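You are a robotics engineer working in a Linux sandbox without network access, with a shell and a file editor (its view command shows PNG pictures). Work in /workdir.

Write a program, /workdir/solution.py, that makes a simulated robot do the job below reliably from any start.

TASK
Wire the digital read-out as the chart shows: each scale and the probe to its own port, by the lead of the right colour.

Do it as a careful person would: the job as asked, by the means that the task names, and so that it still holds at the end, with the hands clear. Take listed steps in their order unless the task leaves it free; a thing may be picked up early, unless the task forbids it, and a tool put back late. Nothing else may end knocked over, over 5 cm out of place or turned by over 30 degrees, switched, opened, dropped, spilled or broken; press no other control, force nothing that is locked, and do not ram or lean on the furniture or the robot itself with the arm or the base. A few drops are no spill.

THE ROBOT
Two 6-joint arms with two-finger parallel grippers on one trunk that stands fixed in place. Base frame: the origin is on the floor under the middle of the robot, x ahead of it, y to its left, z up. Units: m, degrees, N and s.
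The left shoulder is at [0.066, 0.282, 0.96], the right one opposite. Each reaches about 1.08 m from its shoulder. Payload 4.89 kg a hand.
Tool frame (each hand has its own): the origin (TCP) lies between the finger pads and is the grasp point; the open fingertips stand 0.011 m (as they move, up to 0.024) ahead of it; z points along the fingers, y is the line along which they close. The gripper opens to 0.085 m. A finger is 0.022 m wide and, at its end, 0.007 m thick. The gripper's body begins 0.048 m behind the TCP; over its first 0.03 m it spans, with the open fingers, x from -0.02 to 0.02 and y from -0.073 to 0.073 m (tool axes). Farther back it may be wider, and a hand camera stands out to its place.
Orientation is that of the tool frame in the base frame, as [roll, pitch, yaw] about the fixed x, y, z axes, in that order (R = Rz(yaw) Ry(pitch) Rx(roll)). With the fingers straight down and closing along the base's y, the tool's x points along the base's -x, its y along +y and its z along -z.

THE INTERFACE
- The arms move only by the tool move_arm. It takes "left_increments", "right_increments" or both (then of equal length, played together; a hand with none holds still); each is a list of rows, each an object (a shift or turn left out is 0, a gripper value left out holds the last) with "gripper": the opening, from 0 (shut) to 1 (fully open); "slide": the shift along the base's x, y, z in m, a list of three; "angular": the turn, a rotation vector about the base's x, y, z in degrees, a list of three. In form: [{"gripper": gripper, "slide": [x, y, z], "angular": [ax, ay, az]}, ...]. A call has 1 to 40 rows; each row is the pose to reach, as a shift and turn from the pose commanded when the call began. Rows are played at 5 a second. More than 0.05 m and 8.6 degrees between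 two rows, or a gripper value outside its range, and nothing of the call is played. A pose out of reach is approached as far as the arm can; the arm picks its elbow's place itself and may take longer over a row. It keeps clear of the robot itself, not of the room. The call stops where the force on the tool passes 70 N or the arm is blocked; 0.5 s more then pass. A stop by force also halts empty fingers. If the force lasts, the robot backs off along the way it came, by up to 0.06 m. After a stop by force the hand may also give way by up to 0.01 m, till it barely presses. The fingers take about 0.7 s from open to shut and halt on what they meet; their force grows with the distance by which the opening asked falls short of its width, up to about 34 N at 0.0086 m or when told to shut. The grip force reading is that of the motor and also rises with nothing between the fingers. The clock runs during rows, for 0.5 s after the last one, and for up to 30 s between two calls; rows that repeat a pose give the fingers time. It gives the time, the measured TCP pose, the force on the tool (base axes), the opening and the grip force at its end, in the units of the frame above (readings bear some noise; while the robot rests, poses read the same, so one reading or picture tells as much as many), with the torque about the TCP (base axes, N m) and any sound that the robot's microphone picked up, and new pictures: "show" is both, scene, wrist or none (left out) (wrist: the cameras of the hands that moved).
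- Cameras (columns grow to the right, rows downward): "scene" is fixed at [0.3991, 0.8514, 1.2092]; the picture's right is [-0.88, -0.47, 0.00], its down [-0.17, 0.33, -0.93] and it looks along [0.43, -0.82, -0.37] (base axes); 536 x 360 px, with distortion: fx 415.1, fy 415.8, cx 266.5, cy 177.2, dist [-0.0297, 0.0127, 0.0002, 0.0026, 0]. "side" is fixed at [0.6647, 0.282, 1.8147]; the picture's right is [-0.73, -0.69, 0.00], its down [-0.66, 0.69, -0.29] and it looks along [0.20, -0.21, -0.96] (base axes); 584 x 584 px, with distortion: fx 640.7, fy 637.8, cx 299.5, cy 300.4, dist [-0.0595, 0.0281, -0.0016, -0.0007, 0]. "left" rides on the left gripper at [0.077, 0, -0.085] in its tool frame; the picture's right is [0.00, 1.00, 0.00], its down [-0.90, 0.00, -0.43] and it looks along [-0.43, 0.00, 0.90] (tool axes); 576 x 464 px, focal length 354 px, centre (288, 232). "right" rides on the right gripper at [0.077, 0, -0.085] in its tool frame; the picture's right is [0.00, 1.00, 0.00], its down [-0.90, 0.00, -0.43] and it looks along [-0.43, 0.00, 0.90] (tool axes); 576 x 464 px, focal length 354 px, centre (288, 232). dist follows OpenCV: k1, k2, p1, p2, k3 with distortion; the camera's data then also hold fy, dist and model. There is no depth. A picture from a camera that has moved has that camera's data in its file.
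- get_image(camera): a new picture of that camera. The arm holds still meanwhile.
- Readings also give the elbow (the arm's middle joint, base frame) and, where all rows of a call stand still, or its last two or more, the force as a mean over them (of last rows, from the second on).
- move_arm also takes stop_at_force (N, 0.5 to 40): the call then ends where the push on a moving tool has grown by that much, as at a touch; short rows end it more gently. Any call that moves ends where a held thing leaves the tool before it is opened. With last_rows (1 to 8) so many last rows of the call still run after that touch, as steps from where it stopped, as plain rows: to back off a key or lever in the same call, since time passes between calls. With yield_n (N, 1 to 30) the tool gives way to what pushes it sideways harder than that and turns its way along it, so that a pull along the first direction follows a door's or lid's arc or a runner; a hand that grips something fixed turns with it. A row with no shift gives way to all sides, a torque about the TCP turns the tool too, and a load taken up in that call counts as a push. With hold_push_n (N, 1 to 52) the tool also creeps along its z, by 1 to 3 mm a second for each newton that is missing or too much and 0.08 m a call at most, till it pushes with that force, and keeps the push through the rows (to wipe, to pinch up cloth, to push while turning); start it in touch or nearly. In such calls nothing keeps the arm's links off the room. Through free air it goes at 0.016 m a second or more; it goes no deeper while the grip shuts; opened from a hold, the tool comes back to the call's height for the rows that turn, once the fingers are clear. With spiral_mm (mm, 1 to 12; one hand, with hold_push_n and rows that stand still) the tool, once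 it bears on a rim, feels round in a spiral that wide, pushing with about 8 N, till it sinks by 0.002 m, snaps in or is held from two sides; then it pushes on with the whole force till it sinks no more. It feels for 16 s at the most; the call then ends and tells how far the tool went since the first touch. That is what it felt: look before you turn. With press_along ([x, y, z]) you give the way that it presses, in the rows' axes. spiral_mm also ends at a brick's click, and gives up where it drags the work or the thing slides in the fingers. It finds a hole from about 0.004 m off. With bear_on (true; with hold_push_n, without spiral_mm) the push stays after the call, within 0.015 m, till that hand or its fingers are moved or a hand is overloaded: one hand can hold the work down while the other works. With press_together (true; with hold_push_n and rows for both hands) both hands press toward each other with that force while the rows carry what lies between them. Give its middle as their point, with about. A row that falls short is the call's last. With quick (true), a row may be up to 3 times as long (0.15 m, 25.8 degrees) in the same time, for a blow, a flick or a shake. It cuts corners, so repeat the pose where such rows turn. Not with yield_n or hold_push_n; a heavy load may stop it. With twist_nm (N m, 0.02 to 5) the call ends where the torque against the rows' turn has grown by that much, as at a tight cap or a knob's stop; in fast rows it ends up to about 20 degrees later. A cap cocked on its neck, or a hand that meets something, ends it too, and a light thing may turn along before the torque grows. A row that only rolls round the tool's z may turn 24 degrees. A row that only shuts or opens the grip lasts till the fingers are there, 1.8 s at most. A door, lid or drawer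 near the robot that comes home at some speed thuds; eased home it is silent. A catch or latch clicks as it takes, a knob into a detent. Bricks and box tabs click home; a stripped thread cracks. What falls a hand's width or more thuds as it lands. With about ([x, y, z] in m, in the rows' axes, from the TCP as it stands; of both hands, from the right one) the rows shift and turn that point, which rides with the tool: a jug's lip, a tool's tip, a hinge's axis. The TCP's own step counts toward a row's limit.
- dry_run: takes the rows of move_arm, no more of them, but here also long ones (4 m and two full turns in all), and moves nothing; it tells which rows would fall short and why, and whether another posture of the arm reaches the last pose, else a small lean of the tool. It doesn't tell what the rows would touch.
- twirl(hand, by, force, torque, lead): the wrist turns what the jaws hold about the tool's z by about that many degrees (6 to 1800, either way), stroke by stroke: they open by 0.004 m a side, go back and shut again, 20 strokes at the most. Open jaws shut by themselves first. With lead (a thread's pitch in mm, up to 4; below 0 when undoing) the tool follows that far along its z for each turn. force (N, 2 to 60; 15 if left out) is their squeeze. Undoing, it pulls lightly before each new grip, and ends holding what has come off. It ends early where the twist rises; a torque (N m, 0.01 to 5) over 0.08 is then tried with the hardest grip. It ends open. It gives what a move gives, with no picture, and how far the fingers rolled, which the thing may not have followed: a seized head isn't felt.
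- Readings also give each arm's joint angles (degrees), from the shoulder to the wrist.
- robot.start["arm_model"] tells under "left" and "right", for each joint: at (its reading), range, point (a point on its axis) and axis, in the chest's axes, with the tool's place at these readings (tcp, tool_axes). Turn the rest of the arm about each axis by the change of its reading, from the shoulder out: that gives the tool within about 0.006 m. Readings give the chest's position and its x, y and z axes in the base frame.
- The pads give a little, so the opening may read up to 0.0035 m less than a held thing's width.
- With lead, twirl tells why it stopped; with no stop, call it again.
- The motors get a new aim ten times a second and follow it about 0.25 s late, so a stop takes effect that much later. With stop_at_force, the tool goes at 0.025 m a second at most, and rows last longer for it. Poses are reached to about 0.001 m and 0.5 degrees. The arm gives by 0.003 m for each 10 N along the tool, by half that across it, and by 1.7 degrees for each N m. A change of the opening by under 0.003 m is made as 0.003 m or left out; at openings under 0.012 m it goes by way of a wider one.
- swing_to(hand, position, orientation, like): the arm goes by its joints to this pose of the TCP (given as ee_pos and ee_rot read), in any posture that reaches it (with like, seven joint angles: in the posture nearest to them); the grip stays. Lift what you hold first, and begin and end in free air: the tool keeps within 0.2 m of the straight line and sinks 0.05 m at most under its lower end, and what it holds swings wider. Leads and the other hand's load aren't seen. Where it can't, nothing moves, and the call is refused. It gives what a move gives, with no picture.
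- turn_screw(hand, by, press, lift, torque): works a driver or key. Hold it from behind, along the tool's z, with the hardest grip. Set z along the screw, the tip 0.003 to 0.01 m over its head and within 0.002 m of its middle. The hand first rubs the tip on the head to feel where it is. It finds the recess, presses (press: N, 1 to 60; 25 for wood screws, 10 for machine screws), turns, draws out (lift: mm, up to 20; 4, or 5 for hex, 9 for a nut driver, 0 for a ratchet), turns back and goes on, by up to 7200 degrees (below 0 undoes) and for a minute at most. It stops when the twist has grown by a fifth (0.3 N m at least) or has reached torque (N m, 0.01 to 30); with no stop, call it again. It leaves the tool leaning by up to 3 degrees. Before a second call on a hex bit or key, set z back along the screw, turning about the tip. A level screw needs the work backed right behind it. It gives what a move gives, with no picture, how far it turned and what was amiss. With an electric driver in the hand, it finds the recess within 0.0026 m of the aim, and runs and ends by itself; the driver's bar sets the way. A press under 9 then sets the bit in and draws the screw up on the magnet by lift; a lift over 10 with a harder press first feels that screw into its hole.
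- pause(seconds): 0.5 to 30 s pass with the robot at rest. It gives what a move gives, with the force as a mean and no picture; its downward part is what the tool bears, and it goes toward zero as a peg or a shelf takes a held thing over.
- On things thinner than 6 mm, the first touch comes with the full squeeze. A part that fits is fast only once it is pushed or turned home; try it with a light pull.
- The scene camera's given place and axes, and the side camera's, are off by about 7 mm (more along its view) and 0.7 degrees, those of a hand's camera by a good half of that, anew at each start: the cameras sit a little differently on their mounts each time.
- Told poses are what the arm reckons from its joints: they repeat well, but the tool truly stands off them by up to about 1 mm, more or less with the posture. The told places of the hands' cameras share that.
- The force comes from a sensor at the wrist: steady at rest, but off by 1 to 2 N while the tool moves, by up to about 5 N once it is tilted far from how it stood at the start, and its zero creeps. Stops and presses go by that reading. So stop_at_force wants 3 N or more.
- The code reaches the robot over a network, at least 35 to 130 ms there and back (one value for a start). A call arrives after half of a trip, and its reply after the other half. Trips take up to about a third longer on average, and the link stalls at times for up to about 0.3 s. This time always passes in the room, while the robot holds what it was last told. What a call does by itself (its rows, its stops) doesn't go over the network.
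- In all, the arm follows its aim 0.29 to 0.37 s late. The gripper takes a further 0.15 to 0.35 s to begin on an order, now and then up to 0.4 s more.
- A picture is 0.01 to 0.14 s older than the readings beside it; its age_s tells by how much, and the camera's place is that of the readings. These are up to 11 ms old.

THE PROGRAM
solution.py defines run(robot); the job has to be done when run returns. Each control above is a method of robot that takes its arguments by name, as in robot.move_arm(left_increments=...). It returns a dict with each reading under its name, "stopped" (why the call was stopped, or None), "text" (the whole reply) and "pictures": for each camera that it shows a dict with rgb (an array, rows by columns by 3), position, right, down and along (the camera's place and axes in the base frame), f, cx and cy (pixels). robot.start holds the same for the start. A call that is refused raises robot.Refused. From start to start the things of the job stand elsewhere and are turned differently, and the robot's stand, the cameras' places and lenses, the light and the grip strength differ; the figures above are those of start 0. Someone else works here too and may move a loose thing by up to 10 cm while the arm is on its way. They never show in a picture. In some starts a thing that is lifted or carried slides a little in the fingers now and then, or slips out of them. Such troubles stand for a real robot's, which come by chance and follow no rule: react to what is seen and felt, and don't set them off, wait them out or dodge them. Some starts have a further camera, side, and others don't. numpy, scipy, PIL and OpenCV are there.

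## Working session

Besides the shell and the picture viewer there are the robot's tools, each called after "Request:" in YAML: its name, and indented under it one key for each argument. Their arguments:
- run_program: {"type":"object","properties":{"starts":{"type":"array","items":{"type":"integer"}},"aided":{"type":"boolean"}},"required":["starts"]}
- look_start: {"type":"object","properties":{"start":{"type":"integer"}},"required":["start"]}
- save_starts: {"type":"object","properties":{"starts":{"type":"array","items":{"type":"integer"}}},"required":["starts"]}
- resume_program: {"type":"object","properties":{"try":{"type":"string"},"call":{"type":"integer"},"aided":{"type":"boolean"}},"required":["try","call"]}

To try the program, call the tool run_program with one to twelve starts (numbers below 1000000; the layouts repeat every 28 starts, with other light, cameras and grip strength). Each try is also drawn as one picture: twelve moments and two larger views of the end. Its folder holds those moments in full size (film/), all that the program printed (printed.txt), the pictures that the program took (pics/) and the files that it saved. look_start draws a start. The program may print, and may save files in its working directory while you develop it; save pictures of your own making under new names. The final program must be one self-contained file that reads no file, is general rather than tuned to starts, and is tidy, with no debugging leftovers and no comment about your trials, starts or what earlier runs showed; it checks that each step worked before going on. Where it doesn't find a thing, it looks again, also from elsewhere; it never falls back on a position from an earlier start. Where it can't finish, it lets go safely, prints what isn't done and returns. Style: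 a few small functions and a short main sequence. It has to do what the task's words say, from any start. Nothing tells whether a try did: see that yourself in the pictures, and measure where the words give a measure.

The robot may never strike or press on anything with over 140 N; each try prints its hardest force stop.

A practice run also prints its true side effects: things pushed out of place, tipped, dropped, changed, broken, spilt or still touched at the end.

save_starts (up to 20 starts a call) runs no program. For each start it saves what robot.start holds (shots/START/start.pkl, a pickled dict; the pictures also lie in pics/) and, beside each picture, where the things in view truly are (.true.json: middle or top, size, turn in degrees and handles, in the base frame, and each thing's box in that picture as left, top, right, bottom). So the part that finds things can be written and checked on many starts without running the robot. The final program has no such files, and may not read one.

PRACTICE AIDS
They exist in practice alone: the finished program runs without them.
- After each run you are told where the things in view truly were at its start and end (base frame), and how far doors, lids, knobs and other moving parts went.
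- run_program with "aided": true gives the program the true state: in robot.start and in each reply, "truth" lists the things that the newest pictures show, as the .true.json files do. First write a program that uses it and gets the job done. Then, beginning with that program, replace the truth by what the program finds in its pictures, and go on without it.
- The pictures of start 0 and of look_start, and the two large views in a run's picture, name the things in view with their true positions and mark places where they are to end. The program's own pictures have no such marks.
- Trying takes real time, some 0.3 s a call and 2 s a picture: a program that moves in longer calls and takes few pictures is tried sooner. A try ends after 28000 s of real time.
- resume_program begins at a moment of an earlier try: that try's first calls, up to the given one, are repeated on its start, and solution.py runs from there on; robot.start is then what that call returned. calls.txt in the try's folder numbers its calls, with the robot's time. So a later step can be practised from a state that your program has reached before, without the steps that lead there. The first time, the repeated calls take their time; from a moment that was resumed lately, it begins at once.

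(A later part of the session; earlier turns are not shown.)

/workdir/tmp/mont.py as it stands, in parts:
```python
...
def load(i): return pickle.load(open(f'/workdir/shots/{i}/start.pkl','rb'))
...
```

```bash
cd /workdir; ls -R runs/003_start0; cat runs/003_start0/calls.txt | cut -c1-200; cat > tmp/tile.py <<'E'
import sys, cv2, numpy as np
out=sys.argv[1]; cols=int(sys.argv[2]); fs=sys.argv[3:]
ims=[cv2.imread(f) for f in fs]
H=max(i.shape[0] for i in ims); W=max(i.shape[1] for i in ims)
t=[]
for f,i in zip(fs,ims):
    c=np.zeros((H,W,3),np.uint8); c[:i.shape[0],:i.shape[1]]=i
    cv2.putText(c,f.split('/')[-1],(5,18),0,0.6,(255,0,255),2); t.append(c)
while len(t)%cols: t.append(np.zeros((H,W,3),np.uint8))
cv2.imwrite(out,np.vstack([np.hstack(t[k:k+cols]) for k in range(0,len(t),cols)]))
E
python3 tmp/tile.py tmp/a.png 3 runs/003_start0/pics/00[1-9]*.png
```

```text
runs/003_start0:
calls.txt
film
film.png
log.pkl
pics
printed.txt
solution.py

runs/003_start0/film:
00_0s.png
01_0s.png
02_2s.png
03_2s.png
04_8s.png
05_8s.png
06_15s.png
07_15s.png
08_18s.png
09_18s.png
10_20s.png
11_20s.png

runs/003_start0/pics:
000_left.json
000_left.png
000_right.json
000_right.png
000_scene.json
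000_scene.png
000_side.json
000_side.png
001_left.json
001_left.png
001_scene.json
001_scene.png
002_right.json
002_right.png
003_left.json
003_left.png
004_left.json
004_left.png
004_scene.json
004_scene.png
005_left.json
005_left.png
006_left.json
006_left.png
007_left.json
007_left.png
009_left.json
009_left.png
009_scene.json
009_scene.png
010_right.json
010_right.png
1 2.4 s move_arm
2 4.8 s move_arm
3 6.8 s move_arm
4 8.2 s move_arm
5 10.2 s move_arm
6 12.2 s move_arm
7 14.6 s move_arm
8 18.1 s move_arm
9 20.4 s move_arm
```

View /workdir/tmp/a.png

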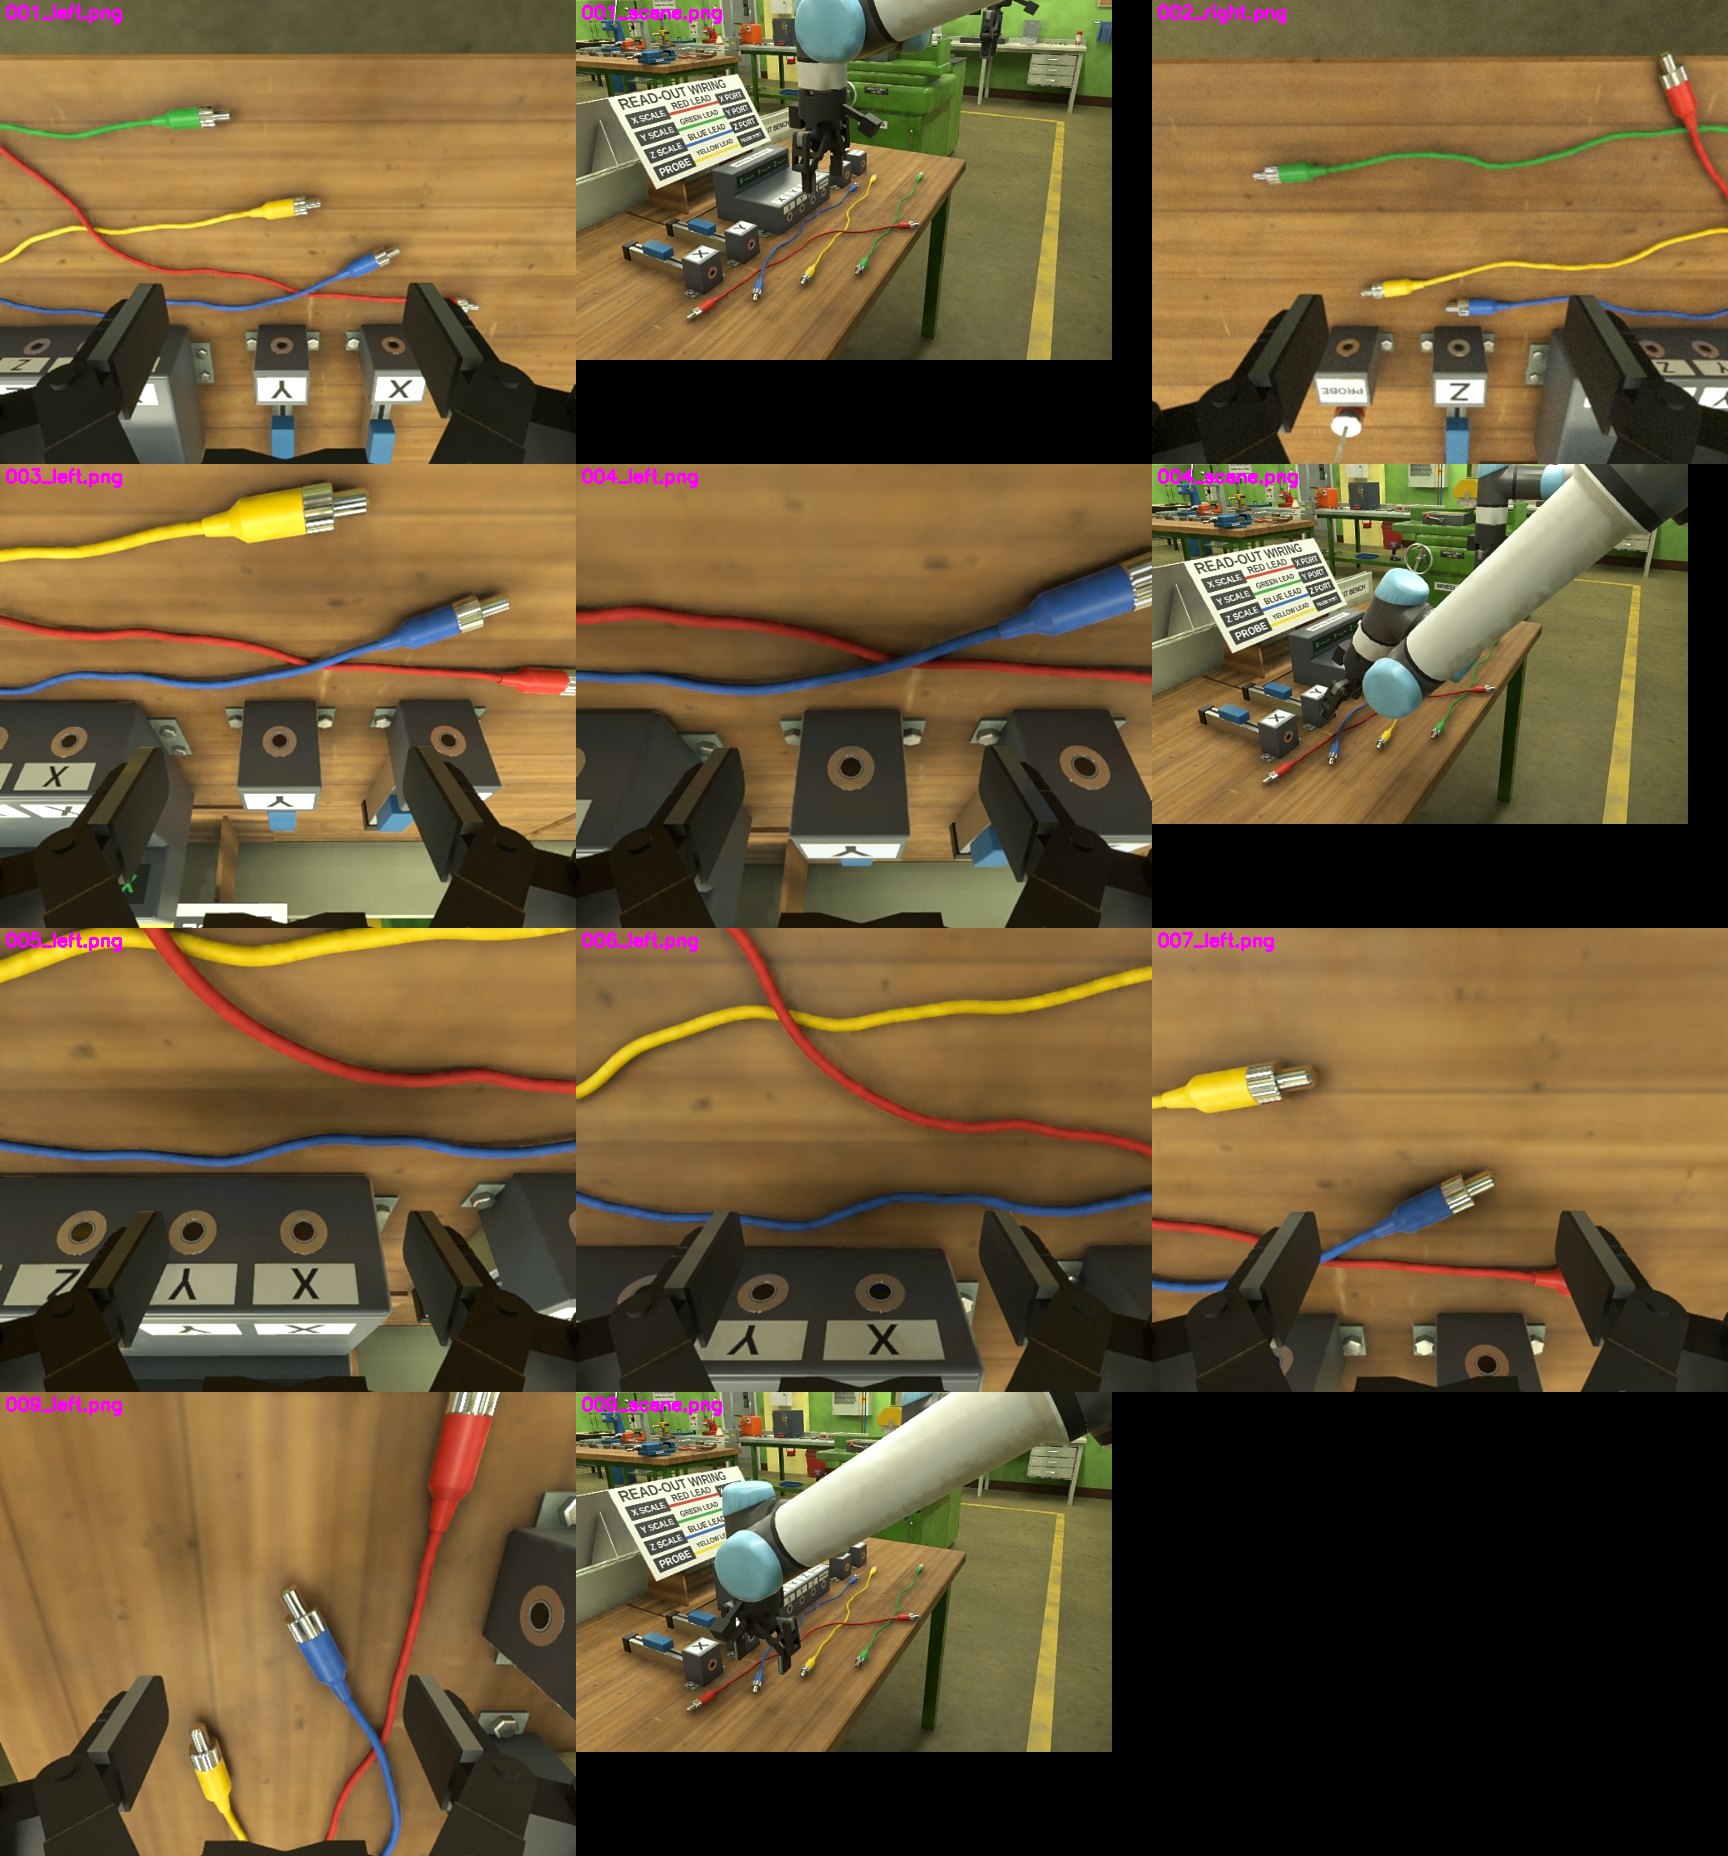

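View /workdir/runs/003_start0/film.png

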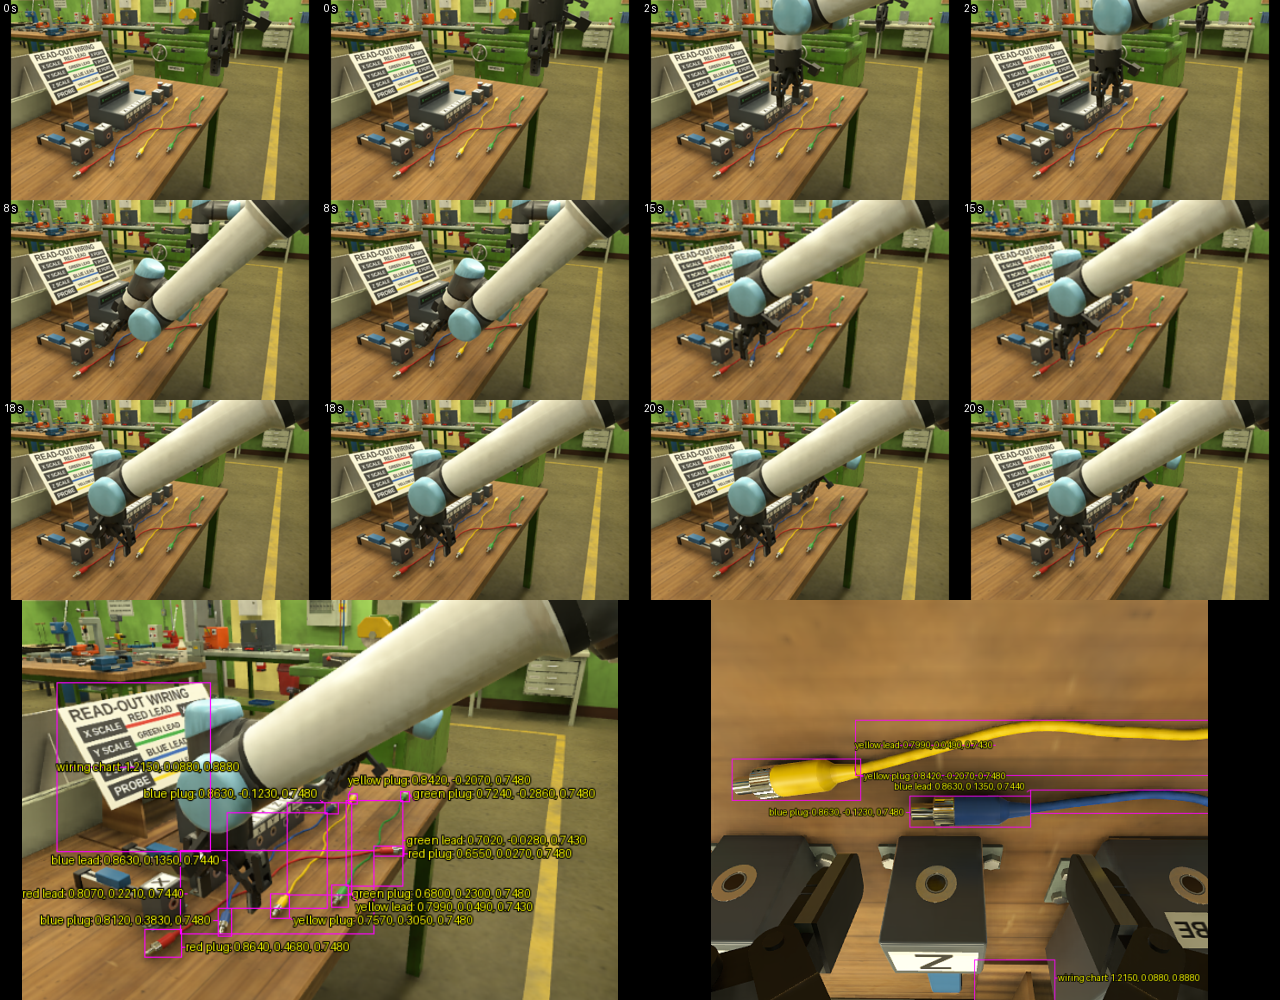

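```bash
cd /workdir; cat > tmp/z.py <<'E'
import cv2, numpy as np
d='runs/003_start0/pics/'
def cr(f,x,y,w,h,s): return cv2.resize(cv2.imread(d+f)[y:y+h,x:x+w],None,fx=s,fy=s,interpolation=cv2.INTER_CUBIC)
a=cr('003_left.png',190,0,200,100,4); b=cr('004_left.png',175,255,200,100,4)
c=cr('007_left.png',0,110,200,100,4); e=cr('005_left.png',150,255,200,100,4)
f=cr('006_left.png',150,315,200,100,4); g=cr('010_right.png',0,200,400,200,2)
cv2.imwrite('tmp/a.png',np.vstack([np.hstack([a,b]),np.hstack([c,e]),np.hstack([f,g])]))
E
python3 tmp/z.py; cat runs/003_start0/pics/00[3-7]_left.json
```

```text
{"position": [0.6911, 0.301, 0.8758], "right": [-0.0008, 1.0, -0.0011], "down": [0.5675, 0.0013, 0.8234], "along": [0.8234, -0.0, -0.5675], "f": 353.6, "cx": 288.0, "cy": 232.0, "age_s": 0.033}{"position": [0.7415, 0.3016, 0.8356], "right": [-0.0006, 1.0, -0.0013], "down": [0.5684, 0.0014, 0.8227], "along": [0.8227, -0.0002, -0.5684], "f": 353.6, "cx": 288.0, "cy": 232.0, "age_s": 0.054}{"position": [0.7417, 0.1511, 0.8354], "right": [-0.0009, 1.0, -0.0011], "down": [0.568, 0.0014, 0.8231], "along": [0.8231, 0.0001, -0.568], "f": 353.6, "cx": 288.0, "cy": 232.0, "age_s": 0.04}{"position": [0.7735, 0.1512, 0.8846], "right": [-0.0021, 1.0, -0.0009], "down": [0.9036, 0.0022, 0.4283], "along": [0.4283, 0.0001, -0.9036], "f": 353.6, "cx": 288.0, "cy": 232.0, "age_s": 0.036}{"position": [0.7236, 0.3816, 0.8851], "right": [-0.0025, 1.0, -0.0018], "down": [0.903, 0.0031, 0.4296], "along": [0.4296, -0.0006, -0.903], "f": 353.6, "cx": 288.0, "cy": 232.0, "age_s": 0.054}
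```

View /workdir/tmp/a.png

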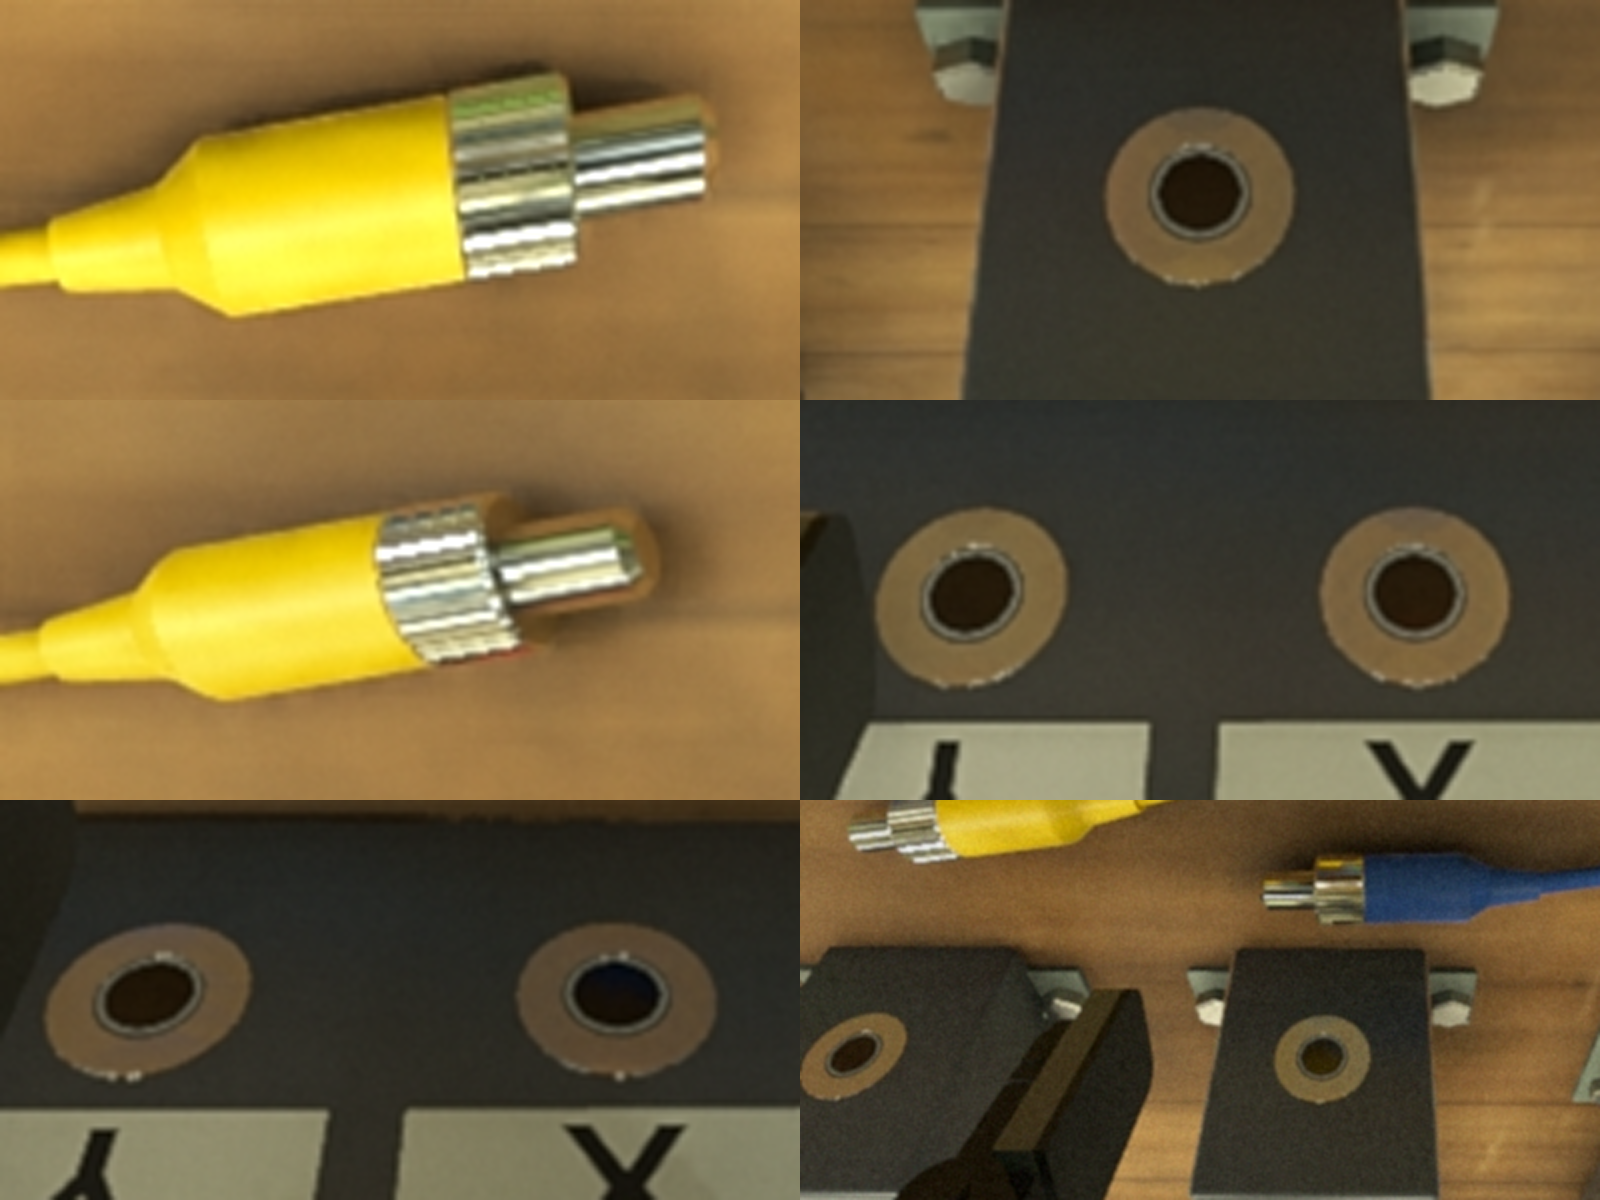

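```bash
cd /workdir; cat > tmp/tri.py <<'E'
import json, numpy as np
np.set_printoptions(precision=4, suppress=True)
d='runs/003_start0/pics/'
def cam(n): return {k:np.array(v) for k,v in json.load(open(d+n+'.json')).items()}
def ray(c,u,v):
    r=c['along']+c['right']*(u-c['cx'])/c['f']+c['down']*(v-c['cy'])/c['f']; return r/np.linalg.norm(r)
def tri(obs):
    A=0;b=0
    for n,u,v in obs:
        c=cam(n); r=ray(c,u,v); P=np.eye(3)-np.outer(r,r); A=A+P; b=b+P@c['position']
    return np.linalg.solve(A,b)
def onz(n,u,v,z):
    c=cam(n); r=ray(c,u,v); return c['position']+r*(z-c['position'][2])/r[2]
def onx(n,u,v,z):
    c=cam(n); r=ray(c,u,v); return c['position']+r*(z-c['position'][0])/r[0]
Y=tri([('001_left',281.5,346),('003_left',279.5,276.5),('004_left',275,303.5)]); print('Y',Y)
X=tri([('001_left',393,345),('003_left',448,276),('004_left',503,302),('007_left',335,435.5)]); print('X',X)
PX=tri([('003_left',69,277),('005_left',304,303.5),('006_left',304.5,364)]); print('PX',PX)
PY=tri([('005_left',193,304),('006_left',187.5,364.5)]); print('PY',PY)
for u,v in [(251.5,304),(298.5,304),(275,282),(275,326.5),(264,303),(286,303),(227,246),(323,246),(215,380),(334,380)]: print(u,v,onx('004_left',u,v,Y[0]))
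print('port face')
for u,v in [(304,283),(304,246),(372,246),(388,385),(256,336),(358,336),(358,377)]: print(u,v,onx('005_left',u,v,PX[0]))
print('plug')
for u,v in [(52,255),(170,235),(215,230),(455,187),(572,170),(708,145),(445,97),(463,280),(700,100),(706,195),(50,220),(62,290),(10,230),(10,283)]: print(u,v,onz('003_left',190+u/4,v/4,0.748))
E
python3 tmp/tri.py
```

```text
Y [0.893  0.2955 0.7709]
X [0.8967 0.4051 0.7671]
PX [0.8944 0.159  0.7696]
PY [0.8893 0.1087 0.7725]
251.5 304 [0.893  0.285  0.7709]
298.5 304 [0.893  0.3064 0.7709]
275 282 [0.893  0.2954 0.7598]
275 326.5 [0.893  0.2959 0.7814]
264 303 [0.893  0.2906 0.7704]
286 303 [0.893  0.3007 0.7704]
227 246 [0.893  0.2707 0.7396]
323 246 [0.893  0.3193 0.7395]
215 380 [0.893  0.2722 0.8036]
334 380 [0.893  0.3202 0.8036]
port face
304 283 [0.8944 0.1588 0.7596]
304 246 [0.8944 0.1593 0.7387]
372 246 [0.8944 0.194  0.7386]
388 385 [0.8944 0.1916 0.8051]
256 336 [0.8944 0.1372 0.7852]
358 336 [0.8944 0.1817 0.7851]
358 377 [0.8944 0.1798 0.802 ]
plug
52 255 [0.7649 0.2689 0.748 ]
170 235 [0.7629 0.2803 0.748 ]
215 230 [0.7624 0.2845 0.748 ]
455 187 [0.7584 0.3066 0.748 ]
572 170 [0.7569 0.317  0.748 ]
708 145 [0.7547 0.3288 0.748 ]
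445 97 [0.7507 0.3055 0.748 ]
463 280 [0.7673 0.3077 0.748 ]
700 100 [0.7509 0.3274 0.748 ]
706 195 [0.7591 0.3294 0.748 ]
50 220 [0.7615 0.2694 0.748 ]
62 290 [0.7684 0.2692 0.748 ]
10 230 [0.7625 0.2655 0.748 ]
10 283 [0.7677 0.2643 0.748 ]
```

```bash
cd /workdir; cat > solution.py <<'E'
import numpy as np, pickle, time
from scipy.spatial.transform import Rotation as Rot

def R_of(r): return Rot.from_euler('xyz', r, degrees=True).as_matrix()

def tool(yaw, pitch, roll=0):
    R0 = np.diag([-1., 1., -1.])
    return Rot.from_euler('yxz', [-pitch, roll, yaw], degrees=True).as_matrix() @ R0

class Arm:
    def __init__(s, robot, h):
        s.r, s.h = robot, h
        s.p = np.array(robot.start[h+'_ee_pos']); s.R = R_of(robot.start[h+'_ee_rot'])
    def go(s, p, R, g=None, **kw):
        p = np.array(p); rv = Rot.from_matrix(R @ s.R.T).as_rotvec(degrees=True); d = p - s.p
        n = int(max(np.linalg.norm(d)/0.04, np.linalg.norm(rv)/8, 1))+1
        rows = [dict(slide=(d*k/n).tolist(), angular=(rv*k/n).tolist()) for k in list(range(1, n+1))+[n]*2]
        if g is not None:
            for r in rows: r['gripper'] = g
        o = s.r.move_arm(**{s.h+'_increments': rows}, **kw)
        s.p, s.R = p, R
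        print(s.h, p, o[s.h+'_ee_pos'], o[s.h+'_ee_rot'], o[s.h+'_joint angles'], o['stopped'], o['t'])
        return o

def run(robot):
    log = []
    for h, s in (('left', 1), ('right', -1)):
        A = Arm(robot, h)
        for p, yaw, pitch in [((0.66, 0.30, 0.93), 0, 35), ((0.66, 0.08, 0.93), 0, 35),
                              ((0.80, 0.08, 0.86), 0, 25), ((0.80, 0.20, 0.86), 0, 25), ((0.80, 0.32, 0.86), 0, 25),
                              ((0.80, 0.30, 0.86), -45, 20), ((0.80, 0.24, 0.86), 0, -5), ((0.80, 0.18, 0.86), 45, 20),
                              ((0.78, 0.28, 1.03), 0, -10), ((0.78, 0.10, 1.03), 0, -10)]:
            o = A.go([p[0], s*p[1], p[2]], tool(s*yaw, pitch), show='wrist')
            log.append((h, o))
        A.go([0.55, s*0.35, 1.05], tool(0, 0))
    pickle.dump(log, open('log.pkl', 'wb'))
E
```

```text
(no output)
```

Request:
run_program:
  starts: [0,6,12,18]

```text
start 0: the program ran to its end; ended at 52 s after 22 calls; force stops 0; side effects: none; picture: runs/004_start0/film.png
truly, at the start (base frame, m): red lead middle [0.807, 0.221, 0.744]; red plug middle [0.864, 0.468, 0.748], turned -5.0 degrees; red plug middle [0.655, 0.027, 0.748], turned 127.0 degrees; green lead middle [0.702, -0.028, 0.743]; green plug middle [0.68, 0.23, 0.748], turned 8.0 degrees; green plug middle [0.724, -0.286, 0.748], turned -176.0 degrees; blue lead middle [0.863, 0.135, 0.744]; blue plug middle [0.812, 0.383, 0.748], turned 21.0 degrees; blue plug middle [0.863, -0.123, 0.748], turned -178.0 degrees; yellow lead middle [0.799, 0.049, 0.743]; yellow plug middle [0.757, 0.305, 0.748], turned -171.0 degrees; yellow plug middle [0.842, -0.207, 0.748], turned 10.0 degrees
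truly, at the end (base frame, m): red lead middle [0.807, 0.221, 0.744]; red plug middle [0.864, 0.468, 0.748], turned -5.0 degrees; red plug middle [0.655, 0.027, 0.748], turned 127.0 degrees; green lead middle [0.702, -0.028, 0.743]; green plug middle [0.68, 0.23, 0.748], turned 8.0 degrees; green plug middle [0.724, -0.286, 0.748], turned -176.0 degrees; blue lead middle [0.863, 0.135, 0.744]; blue plug middle [0.812, 0.383, 0.748], turned 21.0 degrees; blue plug middle [0.863, -0.123, 0.748], turned -178.0 degrees; yellow lead middle [0.799, 0.049, 0.743]; yellow plug middle [0.757, 0.305, 0.748], turned -171.0 degrees; yellow plug middle [0.842, -0.207, 0.748], turned 10.0 degrees
65.5, 102.9, 19.2] None 4.8
left [0.8  0.08 0.86] [0.7996, 0.08, 0.8601] [179.8, 24.9, -180.0] [17.5, 44.4, 0.0, 80.5, 148.8, 97.5, 15.9] None 6.8
left [0.8  0.2  0.86] [0.7996, 0.2005, 0.8601] [-180.0, 25.0, -180.0] [7.6, 39.3, 0.0, 90.6, 154.7, 93.2, 6.9] None 8.8
left [0.8  0.32 0.86] [0.7999, 0.3203, 0.8598] [-180.0, 25.0, -180.0] [-3.1, 36.4, 0.0, 96.2, 157.5, 88.7, -2.8] None 10.7
left [0.8  0.3  0.86] [0.7999, 0.3005, 0.8598] [179.8, 20.0, 135.0] [-6.1, 37.3, 0.0, 89.2, 139.6, 74.7, -49.3] None 13.1
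left [0.8  0.24 0.86] [0.8002, 0.2403, 0.8599] [-179.9, -4.9, -180.0] [3.4, 46.1, 0.0, 65.6, 106.8, 89.6, 3.4] None 15.7
left [0.8  0.18 0.86] [0.7996, 0.1804, 0.8599] [-179.9, 20.1, -134.9] [13.3, 43.9, 0.0, 76.5, 131.4, 107.0, 56.7] None 18.3
left [0.78 0.28 1.03] [0.7801, 0.2802, 1.0303] [-179.8, -9.8, 179.9] [0.4, 39.7, 0.0, 50.5, 80.4, 89.8, 0.3] None 20.9
left [0.78 0.1  1.03] [0.7799, 0.1001, 1.03] [-179.9, -9.8, 179.9] [13.4, 50.4, 0.0, 31.7, 72.6, 87.6, 13.2] None 23.1
left [0.55 0.35 1.05] [0.5499, 0.3501, 1.0498] [179.9, 0.0, 179.9] [-7.6, -0.6, 0.0, 104.3, 103.8, 90.1, -7.7] None 26.1
right [ 0.66 -0.3   0.93] [0.6602, -0.2998, 0.9302] [-179.8, 34.9, -179.8] [-1.7, 16.3, 0.0, 122.8, 174.0, 89.1, -1.5] None 28.5
right [ 0.66 -0.08  0.93] [0.6601, -0.0796, 0.9302] [-179.8, 34.9, -179.8] [22.9, 26.1, 0.0, 106.9, 165.6, 103.0, 19.0] None 30.9
right [ 0.8  -0.08  0.86] [0.8003, -0.0803, 0.86] [-179.9, 24.8, 179.9] [17.4, 44.5, 0.0, 80.3, 148.6, 97.3, 15.9] None 32.9
right [ 0.8  -0.2   0.86] [0.8007, -0.1999, 0.8597] [180.0, 25.0, 179.9] [7.6, 39.4, 0.0, 90.4, 154.6, 93.3, 7.0] None 34.9
right [ 0.8  -0.32  0.86] [0.8003, -0.3201, 0.86] [180.0, 25.0, 179.9] [-3.0, 36.4, 0.0, 96.1, 157.5, 88.8, -2.7] None 36.9
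right [ 0.8  -0.3   0.86] [0.8002, -0.3, 0.8599] [-179.9, 20.2, -134.8] [-6.2, 37.4, 0.0, 89.2, 139.5, 74.5, -49.5] None 39.2
right [ 0.8  -0.24  0.86] [0.7996, -0.2399, 0.8603] [-179.9, -4.9, 179.9] [3.5, 46.0, 0.0, 65.7, 106.8, 89.8, 3.5] None 41.8
right [ 0.8  -0.18  0.86] [0.8003, -0.1798, 0.8601] [-179.9, 20.0, 134.9] [13.3, 44.0, 0.0, 76.1, 130.8, 106.9, 56.8] None 44.4
right [ 0.78 -0.28  1.03] [0.7801, -0.2801, 1.03] [179.7, -10.0, -179.9] [0.3, 39.8, 0.0, 50.3, 80.1, 89.6, 0.3] None 47.0
right [ 0.78 -0.1   1.03] [0.7796, -0.0999, 1.0295] [179.9, -9.9, 180.0] [13.4, 50.5, 0.0, 31.5, 72.4, 87.6, 13.2] None 49.2
right [ 0.55 -0.35  1.05] [0.5503, -0.3497, 1.05] [180.0, 0.0, -179.9] [-7.5, -0.5, 0.0, 104.3, 103.7, 90.0, -7.6] None 52.2

start 6: the program ran to its end; ended at 52 s after 22 calls; force stops 0; side effects: none; picture: runs/004_start6/film.png
truly, at the start (base frame, m): red lead middle [0.765, 0.024, 0.745]; red plug middle [0.732, 0.276, 0.748], turned -4.0 degrees; red plug middle [0.816, -0.227, 0.748], turned -175.0 degrees; green lead middle [0.622, -0.035, 0.743]; green plug middle [0.632, 0.224, 0.748], turned -2.0 degrees; green plug middle [0.612, -0.294, 0.748], turned 177.0 degrees; blue lead middle [0.783, -0.052, 0.747]; blue plug middle [0.801, 0.203, 0.748], turned 170.0 degrees; blue plug middle [0.861, -0.285, 0.75], turned 5.0 degrees; yellow lead middle [0.7, -0.177, 0.744]; yellow plug middle [0.744, 0.072, 0.753], turned -177.0 degrees; yellow plug middle [0.744, -0.427, 0.748], turned 18.0 degrees
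truly, at the end (base frame, m): red lead middle [0.765, 0.024, 0.745]; red plug middle [0.732, 0.276, 0.748], turned -4.0 degrees; red plug middle [0.816, -0.227, 0.748], turned -175.0 degrees; green lead middle [0.622, -0.035, 0.743]; green plug middle [0.632, 0.224, 0.748], turned -2.0 degrees; green plug middle [0.612, -0.294, 0.748], turned 177.0 degrees; blue lead middle [0.783, -0.052, 0.747]; blue plug middle [0.801, 0.203, 0.748], turned 170.0 degrees; blue plug middle [0.861, -0.285, 0.75], turned 5.0 degrees; yellow lead middle [0.7, -0.177, 0.744]; yellow plug middle [0.744, 0.072, 0.753], turned -177.0 degrees; yellow plug middle [0.744, -0.427, 0.748], turned 18.0 degrees
07.0, 165.7, 103.0, 19.4] None 4.8
left [0.8  0.08 0.86] [0.8002, 0.0799, 0.8597] [-179.9, 24.8, 180.0] [17.4, 44.5, 0.0, 80.4, 148.7, 97.2, 15.9] None 6.8
left [0.8  0.2  0.86] [0.7999, 0.2, 0.8602] [-179.9, 24.9, 180.0] [7.6, 39.3, 0.0, 90.4, 154.5, 93.1, 6.9] None 8.7
left [0.8  0.32 0.86] [0.8002, 0.3198, 0.86] [-179.9, 24.9, 180.0] [-3.1, 36.4, 0.0, 96.1, 157.3, 88.7, -2.8] None 10.7
left [0.8  0.3  0.86] [0.7995, 0.3005, 0.8599] [179.9, 20.2, 135.2] [-6.2, 37.3, 0.0, 89.3, 139.7, 74.5, -49.1] None 13.1
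left [0.8  0.24 0.86] [0.7998, 0.24, 0.86] [179.7, -5.0, -179.8] [3.5, 46.2, 0.0, 65.4, 106.6, 89.9, 3.7] None 15.7
left [0.8  0.18 0.86] [0.8, 0.1797, 0.8602] [-179.8, 20.0, -135.1] [13.3, 43.9, 0.0, 76.4, 131.3, 106.9, 56.6] None 18.3
left [0.78 0.28 1.03] [0.7799, 0.2796, 1.0298] [179.8, -10.0, -179.8] [0.5, 40.0, 0.0, 50.1, 80.1, 90.0, 0.7] None 20.9
left [0.78 0.1  1.03] [0.7802, 0.1, 1.0292] [179.8, -10.0, -179.8] [13.5, 50.8, 0.0, 31.1, 72.1, 87.8, 13.5] None 23.1
left [0.55 0.35 1.05] [0.55, 0.3501, 1.0498] [-180.0, 0.1, -179.9] [-7.6, -0.6, 0.0, 104.4, 103.8, 90.0, -7.6] None 26.0
right [ 0.66 -0.3   0.93] [0.6602, -0.3002, 0.9298] [-179.9, 34.9, -179.9] [-1.7, 16.4, 0.0, 122.9, 174.1, 89.0, -1.5] None 28.6
right [ 0.66 -0.08  0.93] [0.6595, -0.0796, 0.9296] [-179.9, 34.9, -179.9] [22.9, 26.1, 0.0, 107.0, 165.8, 102.9, 19.1] None 31.0
right [ 0.8  -0.08  0.86] [0.7997, -0.0798, 0.8601] [-179.7, 25.0, 180.0] [17.5, 44.5, 0.0, 80.4, 148.7, 97.6, 16.0] None 33.0
right [ 0.8  -0.2   0.86] [0.7999, -0.1996, 0.8598] [-179.9, 25.0, 179.9] [7.7, 39.4, 0.0, 90.5, 154.7, 93.4, 7.0] None 35.0
right [ 0.8  -0.32  0.86] [0.7998, -0.3197, 0.8603] [-179.9, 25.1, 179.9] [-3.0, 36.3, 0.0, 96.2, 157.6, 88.9, -2.6] None 37.0
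right [ 0.8  -0.3   0.86] [0.8, -0.3, 0.8601] [180.0, 20.1, -135.2] [-6.2, 37.3, 0.0, 89.1, 139.5, 74.5, -49.2] None 39.4
right [ 0.8  -0.24  0.86] [0.7996, -0.2398, 0.8598] [-179.8, -5.0, 179.9] [3.5, 46.2, 0.0, 65.5, 106.6, 89.9, 3.6] None 41.9
right [ 0.8  -0.18  0.86] [0.8003, -0.1805, 0.8599] [180.0, 20.1, 135.1] [13.3, 43.9, 0.0, 76.4, 131.2, 107.0, 56.5] None 44.5
right [ 0.78 -0.28  1.03] [0.7799, -0.2798, 1.03] [-180.0, -10.0, 179.8] [0.5, 39.8, 0.0, 50.2, 80.1, 89.9, 0.6] None 47.1
right [ 0.78 -0.1   1.03] [0.7797, -0.0998, 1.0297] [-180.0, -10.0, 179.8] [13.5, 50.7, 0.0, 31.2, 72.1, 87.7, 13.5] None 49.3
right [ 0.55 -0.35  1.05] [0.5497, -0.3497, 1.0502] [-179.9, 0.1, 179.8] [-7.5, -0.6, 0.0, 104.4, 103.8, 90.1, -7.3] None 52.3

start 12: the program ran to its end; ended at 50 s after 22 calls; force stops 0; side effects: none; picture: runs/004_start12/film.png
truly, at the start (base frame, m): red lead middle [0.753, -0.102, 0.75]; red plug middle [0.739, 0.157, 0.748], turned -1.0 degrees; red plug middle [0.746, -0.359, 0.748], turned 173.0 degrees; green lead middle [0.652, -0.133, 0.743]; green plug middle [0.652, 0.126, 0.748], turned 0.0 degrees; green plug middle [0.652, -0.392, 0.748], turned 179.0 degrees; blue lead middle [0.788, -0.231, 0.744]; blue plug middle [0.812, 0.026, 0.748], turned 167.0 degrees; blue plug middle [0.785, -0.49, 0.748], turned -1.0 degrees; yellow lead middle [0.782, -0.052, 0.745]; yellow plug middle [0.801, 0.204, 0.748], turned 2.0 degrees; yellow plug middle [0.708, -0.297, 0.748], turned 159.0 degrees
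truly, at the end (base frame, m): red lead middle [0.753, -0.102, 0.75]; red plug middle [0.739, 0.157, 0.748], turned -1.0 degrees; red plug middle [0.746, -0.359, 0.748], turned 173.0 degrees; green lead middle [0.652, -0.133, 0.743]; green plug middle [0.652, 0.126, 0.748], turned 0.0 degrees; green plug middle [0.652, -0.392, 0.748], turned 179.0 degrees; blue lead middle [0.788, -0.231, 0.744]; blue plug middle [0.812, 0.026, 0.748], turned 167.0 degrees; blue plug middle [0.785, -0.49, 0.748], turned -1.0 degrees; yellow lead middle [0.782, -0.052, 0.745]; yellow plug middle [0.801, 0.204, 0.748], turned 2.0 degrees; yellow plug middle [0.708, -0.297, 0.748], turned 159.0 degrees
 166.2, 103.0, 19.3] None 4.3
left [0.8  0.08 0.86] [0.7996, 0.0803, 0.8595] [179.9, 24.9, -180.0] [17.4, 44.5, 0.0, 80.5, 148.8, 97.3, 15.8] None 6.2
left [0.8  0.2  0.86] [0.8, 0.2002, 0.8598] [179.9, 24.9, -180.0] [7.6, 39.4, 0.0, 90.4, 154.5, 93.3, 6.9] None 8.1
left [0.8  0.32 0.86] [0.8002, 0.32, 0.8601] [179.9, 24.9, -180.0] [-3.0, 36.4, 0.0, 96.0, 157.3, 88.8, -2.8] None 10.0
left [0.8  0.3  0.86] [0.8, 0.3, 0.8602] [179.9, 20.1, 135.0] [-6.2, 37.4, 0.0, 89.1, 139.4, 74.5, -49.4] None 12.2
left [0.8  0.24 0.86] [0.7997, 0.2401, 0.8601] [179.9, -5.1, -179.9] [3.5, 46.2, 0.0, 65.4, 106.5, 89.8, 3.5] None 14.7
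left [0.8  0.18 0.86] [0.8003, 0.1799, 0.8598] [-179.9, 20.0, -135.0] [13.3, 43.9, 0.0, 76.4, 131.3, 106.8, 56.6] None 17.2
left [0.78 0.28 1.03] [0.7798, 0.2801, 1.03] [-179.8, -10.1, 179.9] [0.4, 39.9, 0.0, 50.1, 79.9, 89.8, 0.3] None 19.6
left [0.78 0.1  1.03] [0.7796, 0.0997, 1.0298] [-179.9, -10.1, 179.9] [13.4, 50.7, 0.0, 31.1, 72.0, 87.6, 13.1] None 21.7
left [0.55 0.35 1.05] [0.5499, 0.3504, 1.0495] [-179.9, -0.3, 179.9] [-7.7, -0.4, 0.0, 104.2, 103.4, 89.9, -7.8] None 24.6
right [ 0.66 -0.3   0.93] [0.6598, -0.3001, 0.9298] [-179.8, 35.0, -179.9] [-1.7, 16.3, 0.0, 123.0, 174.3, 89.2, -1.5] None 27.0
right [ 0.66 -0.08  0.93] [0.6597, -0.0802, 0.9301] [-179.8, 35.1, -179.9] [22.9, 26.0, 0.0, 107.0, 165.9, 103.1, 19.0] None 29.3
right [ 0.8  -0.08  0.86] [0.7998, -0.0804, 0.8596] [-179.8, 25.1, -179.9] [17.4, 44.4, 0.0, 80.6, 149.1, 97.4, 15.8] None 31.2
right [ 0.8  -0.2   0.86] [0.8, -0.2, 0.8602] [-179.9, 25.1, -179.9] [7.6, 39.3, 0.0, 90.5, 154.8, 93.3, 6.8] None 33.1
right [ 0.8  -0.32  0.86] [0.7996, -0.3199, 0.8601] [-179.8, 25.1, -179.9] [-3.0, 36.3, 0.0, 96.3, 157.7, 88.8, -2.8] None 35.0
right [ 0.8  -0.3   0.86] [0.8002, -0.3, 0.8603] [-179.9, 20.0, -135.0] [-6.1, 37.4, 0.0, 89.0, 139.3, 74.6, -49.3] None 37.2
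right [ 0.8  -0.24  0.86] [0.7996, -0.2399, 0.8596] [180.0, -5.1, -179.9] [3.4, 46.2, 0.0, 65.5, 106.6, 89.7, 3.3] None 39.7
right [ 0.8  -0.18  0.86] [0.7998, -0.1803, 0.8605] [179.9, 19.8, 135.0] [13.2, 43.8, 0.0, 76.4, 131.0, 106.7, 56.6] None 42.2
right [ 0.78 -0.28  1.03] [0.7799, -0.2799, 1.03] [-180.0, -10.2, 180.0] [0.4, 40.0, 0.0, 49.9, 79.7, 89.9, 0.4] None 44.7
right [ 0.78 -0.1   1.03] [0.7798, -0.1002, 1.0301] [-180.0, -10.2, 180.0] [13.4, 50.8, 0.0, 30.8, 71.7, 87.6, 13.2] None 46.8
right [ 0.55 -0.35  1.05] [0.5497, -0.3495, 1.0499] [179.9, 0.0, -179.9] [-7.6, -0.6, 0.0, 104.4, 103.8, 89.9, -7.6] None 49.6

start 18: the program ran to its end; ended at 52 s after 22 calls; force stops 0; side effects: none; picture: runs/004_start18/film.png
truly, at the start (base frame, m): red lead middle [0.826, 0.126, 0.743]; red plug middle [0.797, 0.38, 0.748], turned -2.0 degrees; red plug middle [0.863, -0.127, 0.748], turned 1.0 degrees; green lead middle [0.717, 0.18, 0.743]; green plug middle [0.749, 0.438, 0.748], turned -7.0 degrees; green plug middle [0.686, -0.077, 0.748], turned 172.0 degrees; blue lead middle [0.817, -0.063, 0.744]; blue plug middle [0.854, 0.18, 0.748], turned -69.0 degrees; blue plug middle [0.869, -0.312, 0.748], turned 11.0 degrees; yellow lead middle [0.748, 0.104, 0.744]; yellow plug middle [0.712, 0.359, 0.748], turned -120.0 degrees; yellow plug middle [0.764, -0.154, 0.748], turned 3.0 degrees
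truly, at the end (base frame, m): red lead middle [0.826, 0.126, 0.743]; red plug middle [0.797, 0.38, 0.748], turned -2.0 degrees; red plug middle [0.863, -0.127, 0.748], turned 1.0 degrees; green lead middle [0.717, 0.18, 0.743]; green plug middle [0.749, 0.438, 0.748], turned -7.0 degrees; green plug middle [0.686, -0.077, 0.748], turned 172.0 degrees; blue lead middle [0.817, -0.063, 0.744]; blue plug middle [0.854, 0.18, 0.748], turned -69.0 degrees; blue plug middle [0.869, -0.312, 0.748], turned 11.0 degrees; yellow lead middle [0.748, 0.104, 0.744]; yellow plug middle [0.712, 0.359, 0.748], turned -120.0 degrees; yellow plug middle [0.764, -0.154, 0.748], turned 3.0 degrees
.0, 107.1, 166.1, 102.9, 19.1] None 4.6
left [0.8  0.08 0.86] [0.7999, 0.08, 0.8598] [-179.9, 25.2, -179.8] [17.4, 44.4, 0.0, 80.7, 149.2, 97.3, 16.0] None 6.6
left [0.8  0.2  0.86] [0.7999, 0.2, 0.8603] [179.9, 24.9, -179.9] [7.6, 39.3, 0.0, 90.5, 154.5, 93.3, 7.0] None 8.5
left [0.8  0.32 0.86] [0.7999, 0.32, 0.8602] [179.9, 24.9, -179.9] [-3.0, 36.3, 0.0, 96.2, 157.4, 88.8, -2.7] None 10.5
left [0.8  0.3  0.86] [0.8003, 0.3002, 0.8602] [179.8, 20.1, 135.2] [-6.1, 37.3, 0.0, 89.2, 139.6, 74.7, -49.1] None 12.9
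left [0.8  0.24 0.86] [0.8001, 0.2398, 0.8602] [179.7, -5.1, -179.8] [3.5, 46.3, 0.0, 65.2, 106.3, 90.0, 3.7] None 15.5
left [0.8  0.18 0.86] [0.8, 0.1799, 0.8603] [-179.8, 20.1, -135.1] [13.3, 43.8, 0.0, 76.5, 131.4, 106.9, 56.5] None 18.1
left [0.78 0.28 1.03] [0.7795, 0.2806, 1.0304] [-180.0, -9.9, -180.0] [0.4, 39.8, 0.0, 50.4, 80.2, 89.9, 0.4] None 20.7
left [0.78 0.1  1.03] [0.78, 0.1, 1.0297] [-180.0, -9.9, -180.0] [13.5, 50.7, 0.0, 31.2, 72.1, 87.7, 13.2] None 22.9
left [0.55 0.35 1.05] [0.5502, 0.3502, 1.0498] [180.0, 0.0, 179.9] [-7.6, -0.5, 0.0, 104.3, 103.7, 90.0, -7.7] None 25.9
right [ 0.66 -0.3   0.93] [0.66, -0.3006, 0.9297] [180.0, 35.0, -179.9] [-1.8, 16.3, 0.0, 123.0, 174.2, 88.9, -1.6] None 28.7
right [ 0.66 -0.08  0.93] [0.6596, -0.0799, 0.9297] [-180.0, 34.9, -179.9] [22.9, 26.0, 0.0, 107.1, 165.9, 102.8, 19.0] None 31.1
right [ 0.8  -0.08  0.86] [0.8, -0.0798, 0.8594] [179.9, 25.1, 179.8] [17.4, 44.5, 0.0, 80.6, 149.2, 97.2, 16.0] None 33.1
right [ 0.8  -0.2   0.86] [0.7999, -0.1995, 0.8602] [179.8, 25.1, 179.8] [7.6, 39.3, 0.0, 90.6, 154.8, 93.2, 7.1] None 35.1
right [ 0.8  -0.32  0.86] [0.7996, -0.3197, 0.8602] [179.9, 25.1, 179.8] [-3.1, 36.3, 0.0, 96.3, 157.7, 88.7, -2.6] None 37.0
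right [ 0.8  -0.3   0.86] [0.7997, -0.2994, 0.86] [-179.7, 20.1, -135.0] [-6.1, 37.3, 0.0, 89.3, 139.7, 74.7, -49.3] None 39.5
right [ 0.8  -0.24  0.86] [0.7996, -0.2401, 0.8598] [180.0, -4.7, -179.9] [3.4, 46.0, 0.0, 65.9, 107.2, 89.7, 3.3] None 42.1
right [ 0.8  -0.18  0.86] [0.8, -0.1798, 0.8599] [-179.8, 20.2, 135.3] [13.4, 44.0, 0.0, 76.3, 131.1, 107.1, 56.5] None 44.6
right [ 0.78 -0.28  1.03] [0.7795, -0.2798, 1.0299] [179.9, -9.9, 180.0] [0.5, 39.8, 0.0, 50.4, 80.2, 89.8, 0.5] None 47.2
right [ 0.78 -0.1   1.03] [0.7795, -0.0997, 1.0301] [-180.0, -10.0, 179.9] [13.5, 50.5, 0.0, 31.3, 72.2, 87.6, 13.3] None 49.4
right [ 0.55 -0.35  1.05] [0.5496, -0.3498, 1.0497] [180.0, 0.1, -180.0] [-7.5, -0.7, 0.0, 104.4, 103.8, 90.0, -7.5] None 52.4
```

```bash
ls /workdir/runs
```

```text
003_start0
004_start0
004_start12
004_start18
004_start6
```

```bash
cd /workdir; ls runs/004_start6/pics | grep png | tr '\n' ' '; python3 tmp/tile.py tmp/a.png 3 $(ls runs/004_start6/pics/*_right.png | sed -n '2,11p') $(ls runs/004_start18/pics/*_left.png | sed -n '2,3p')
```

```text
000_left.png 000_right.png 000_scene.png 000_side.png 001_left.png 002_left.png 003_left.png 005_left.png 006_left.png 007_left.png 009_left.png 010_left.png 012_left.png 013_left.png 016_right.png 017_right.png 018_right.png 020_right.png 021_right.png 022_right.png 024_right.png 025_right.png 027_right.png 028_right.png 
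```

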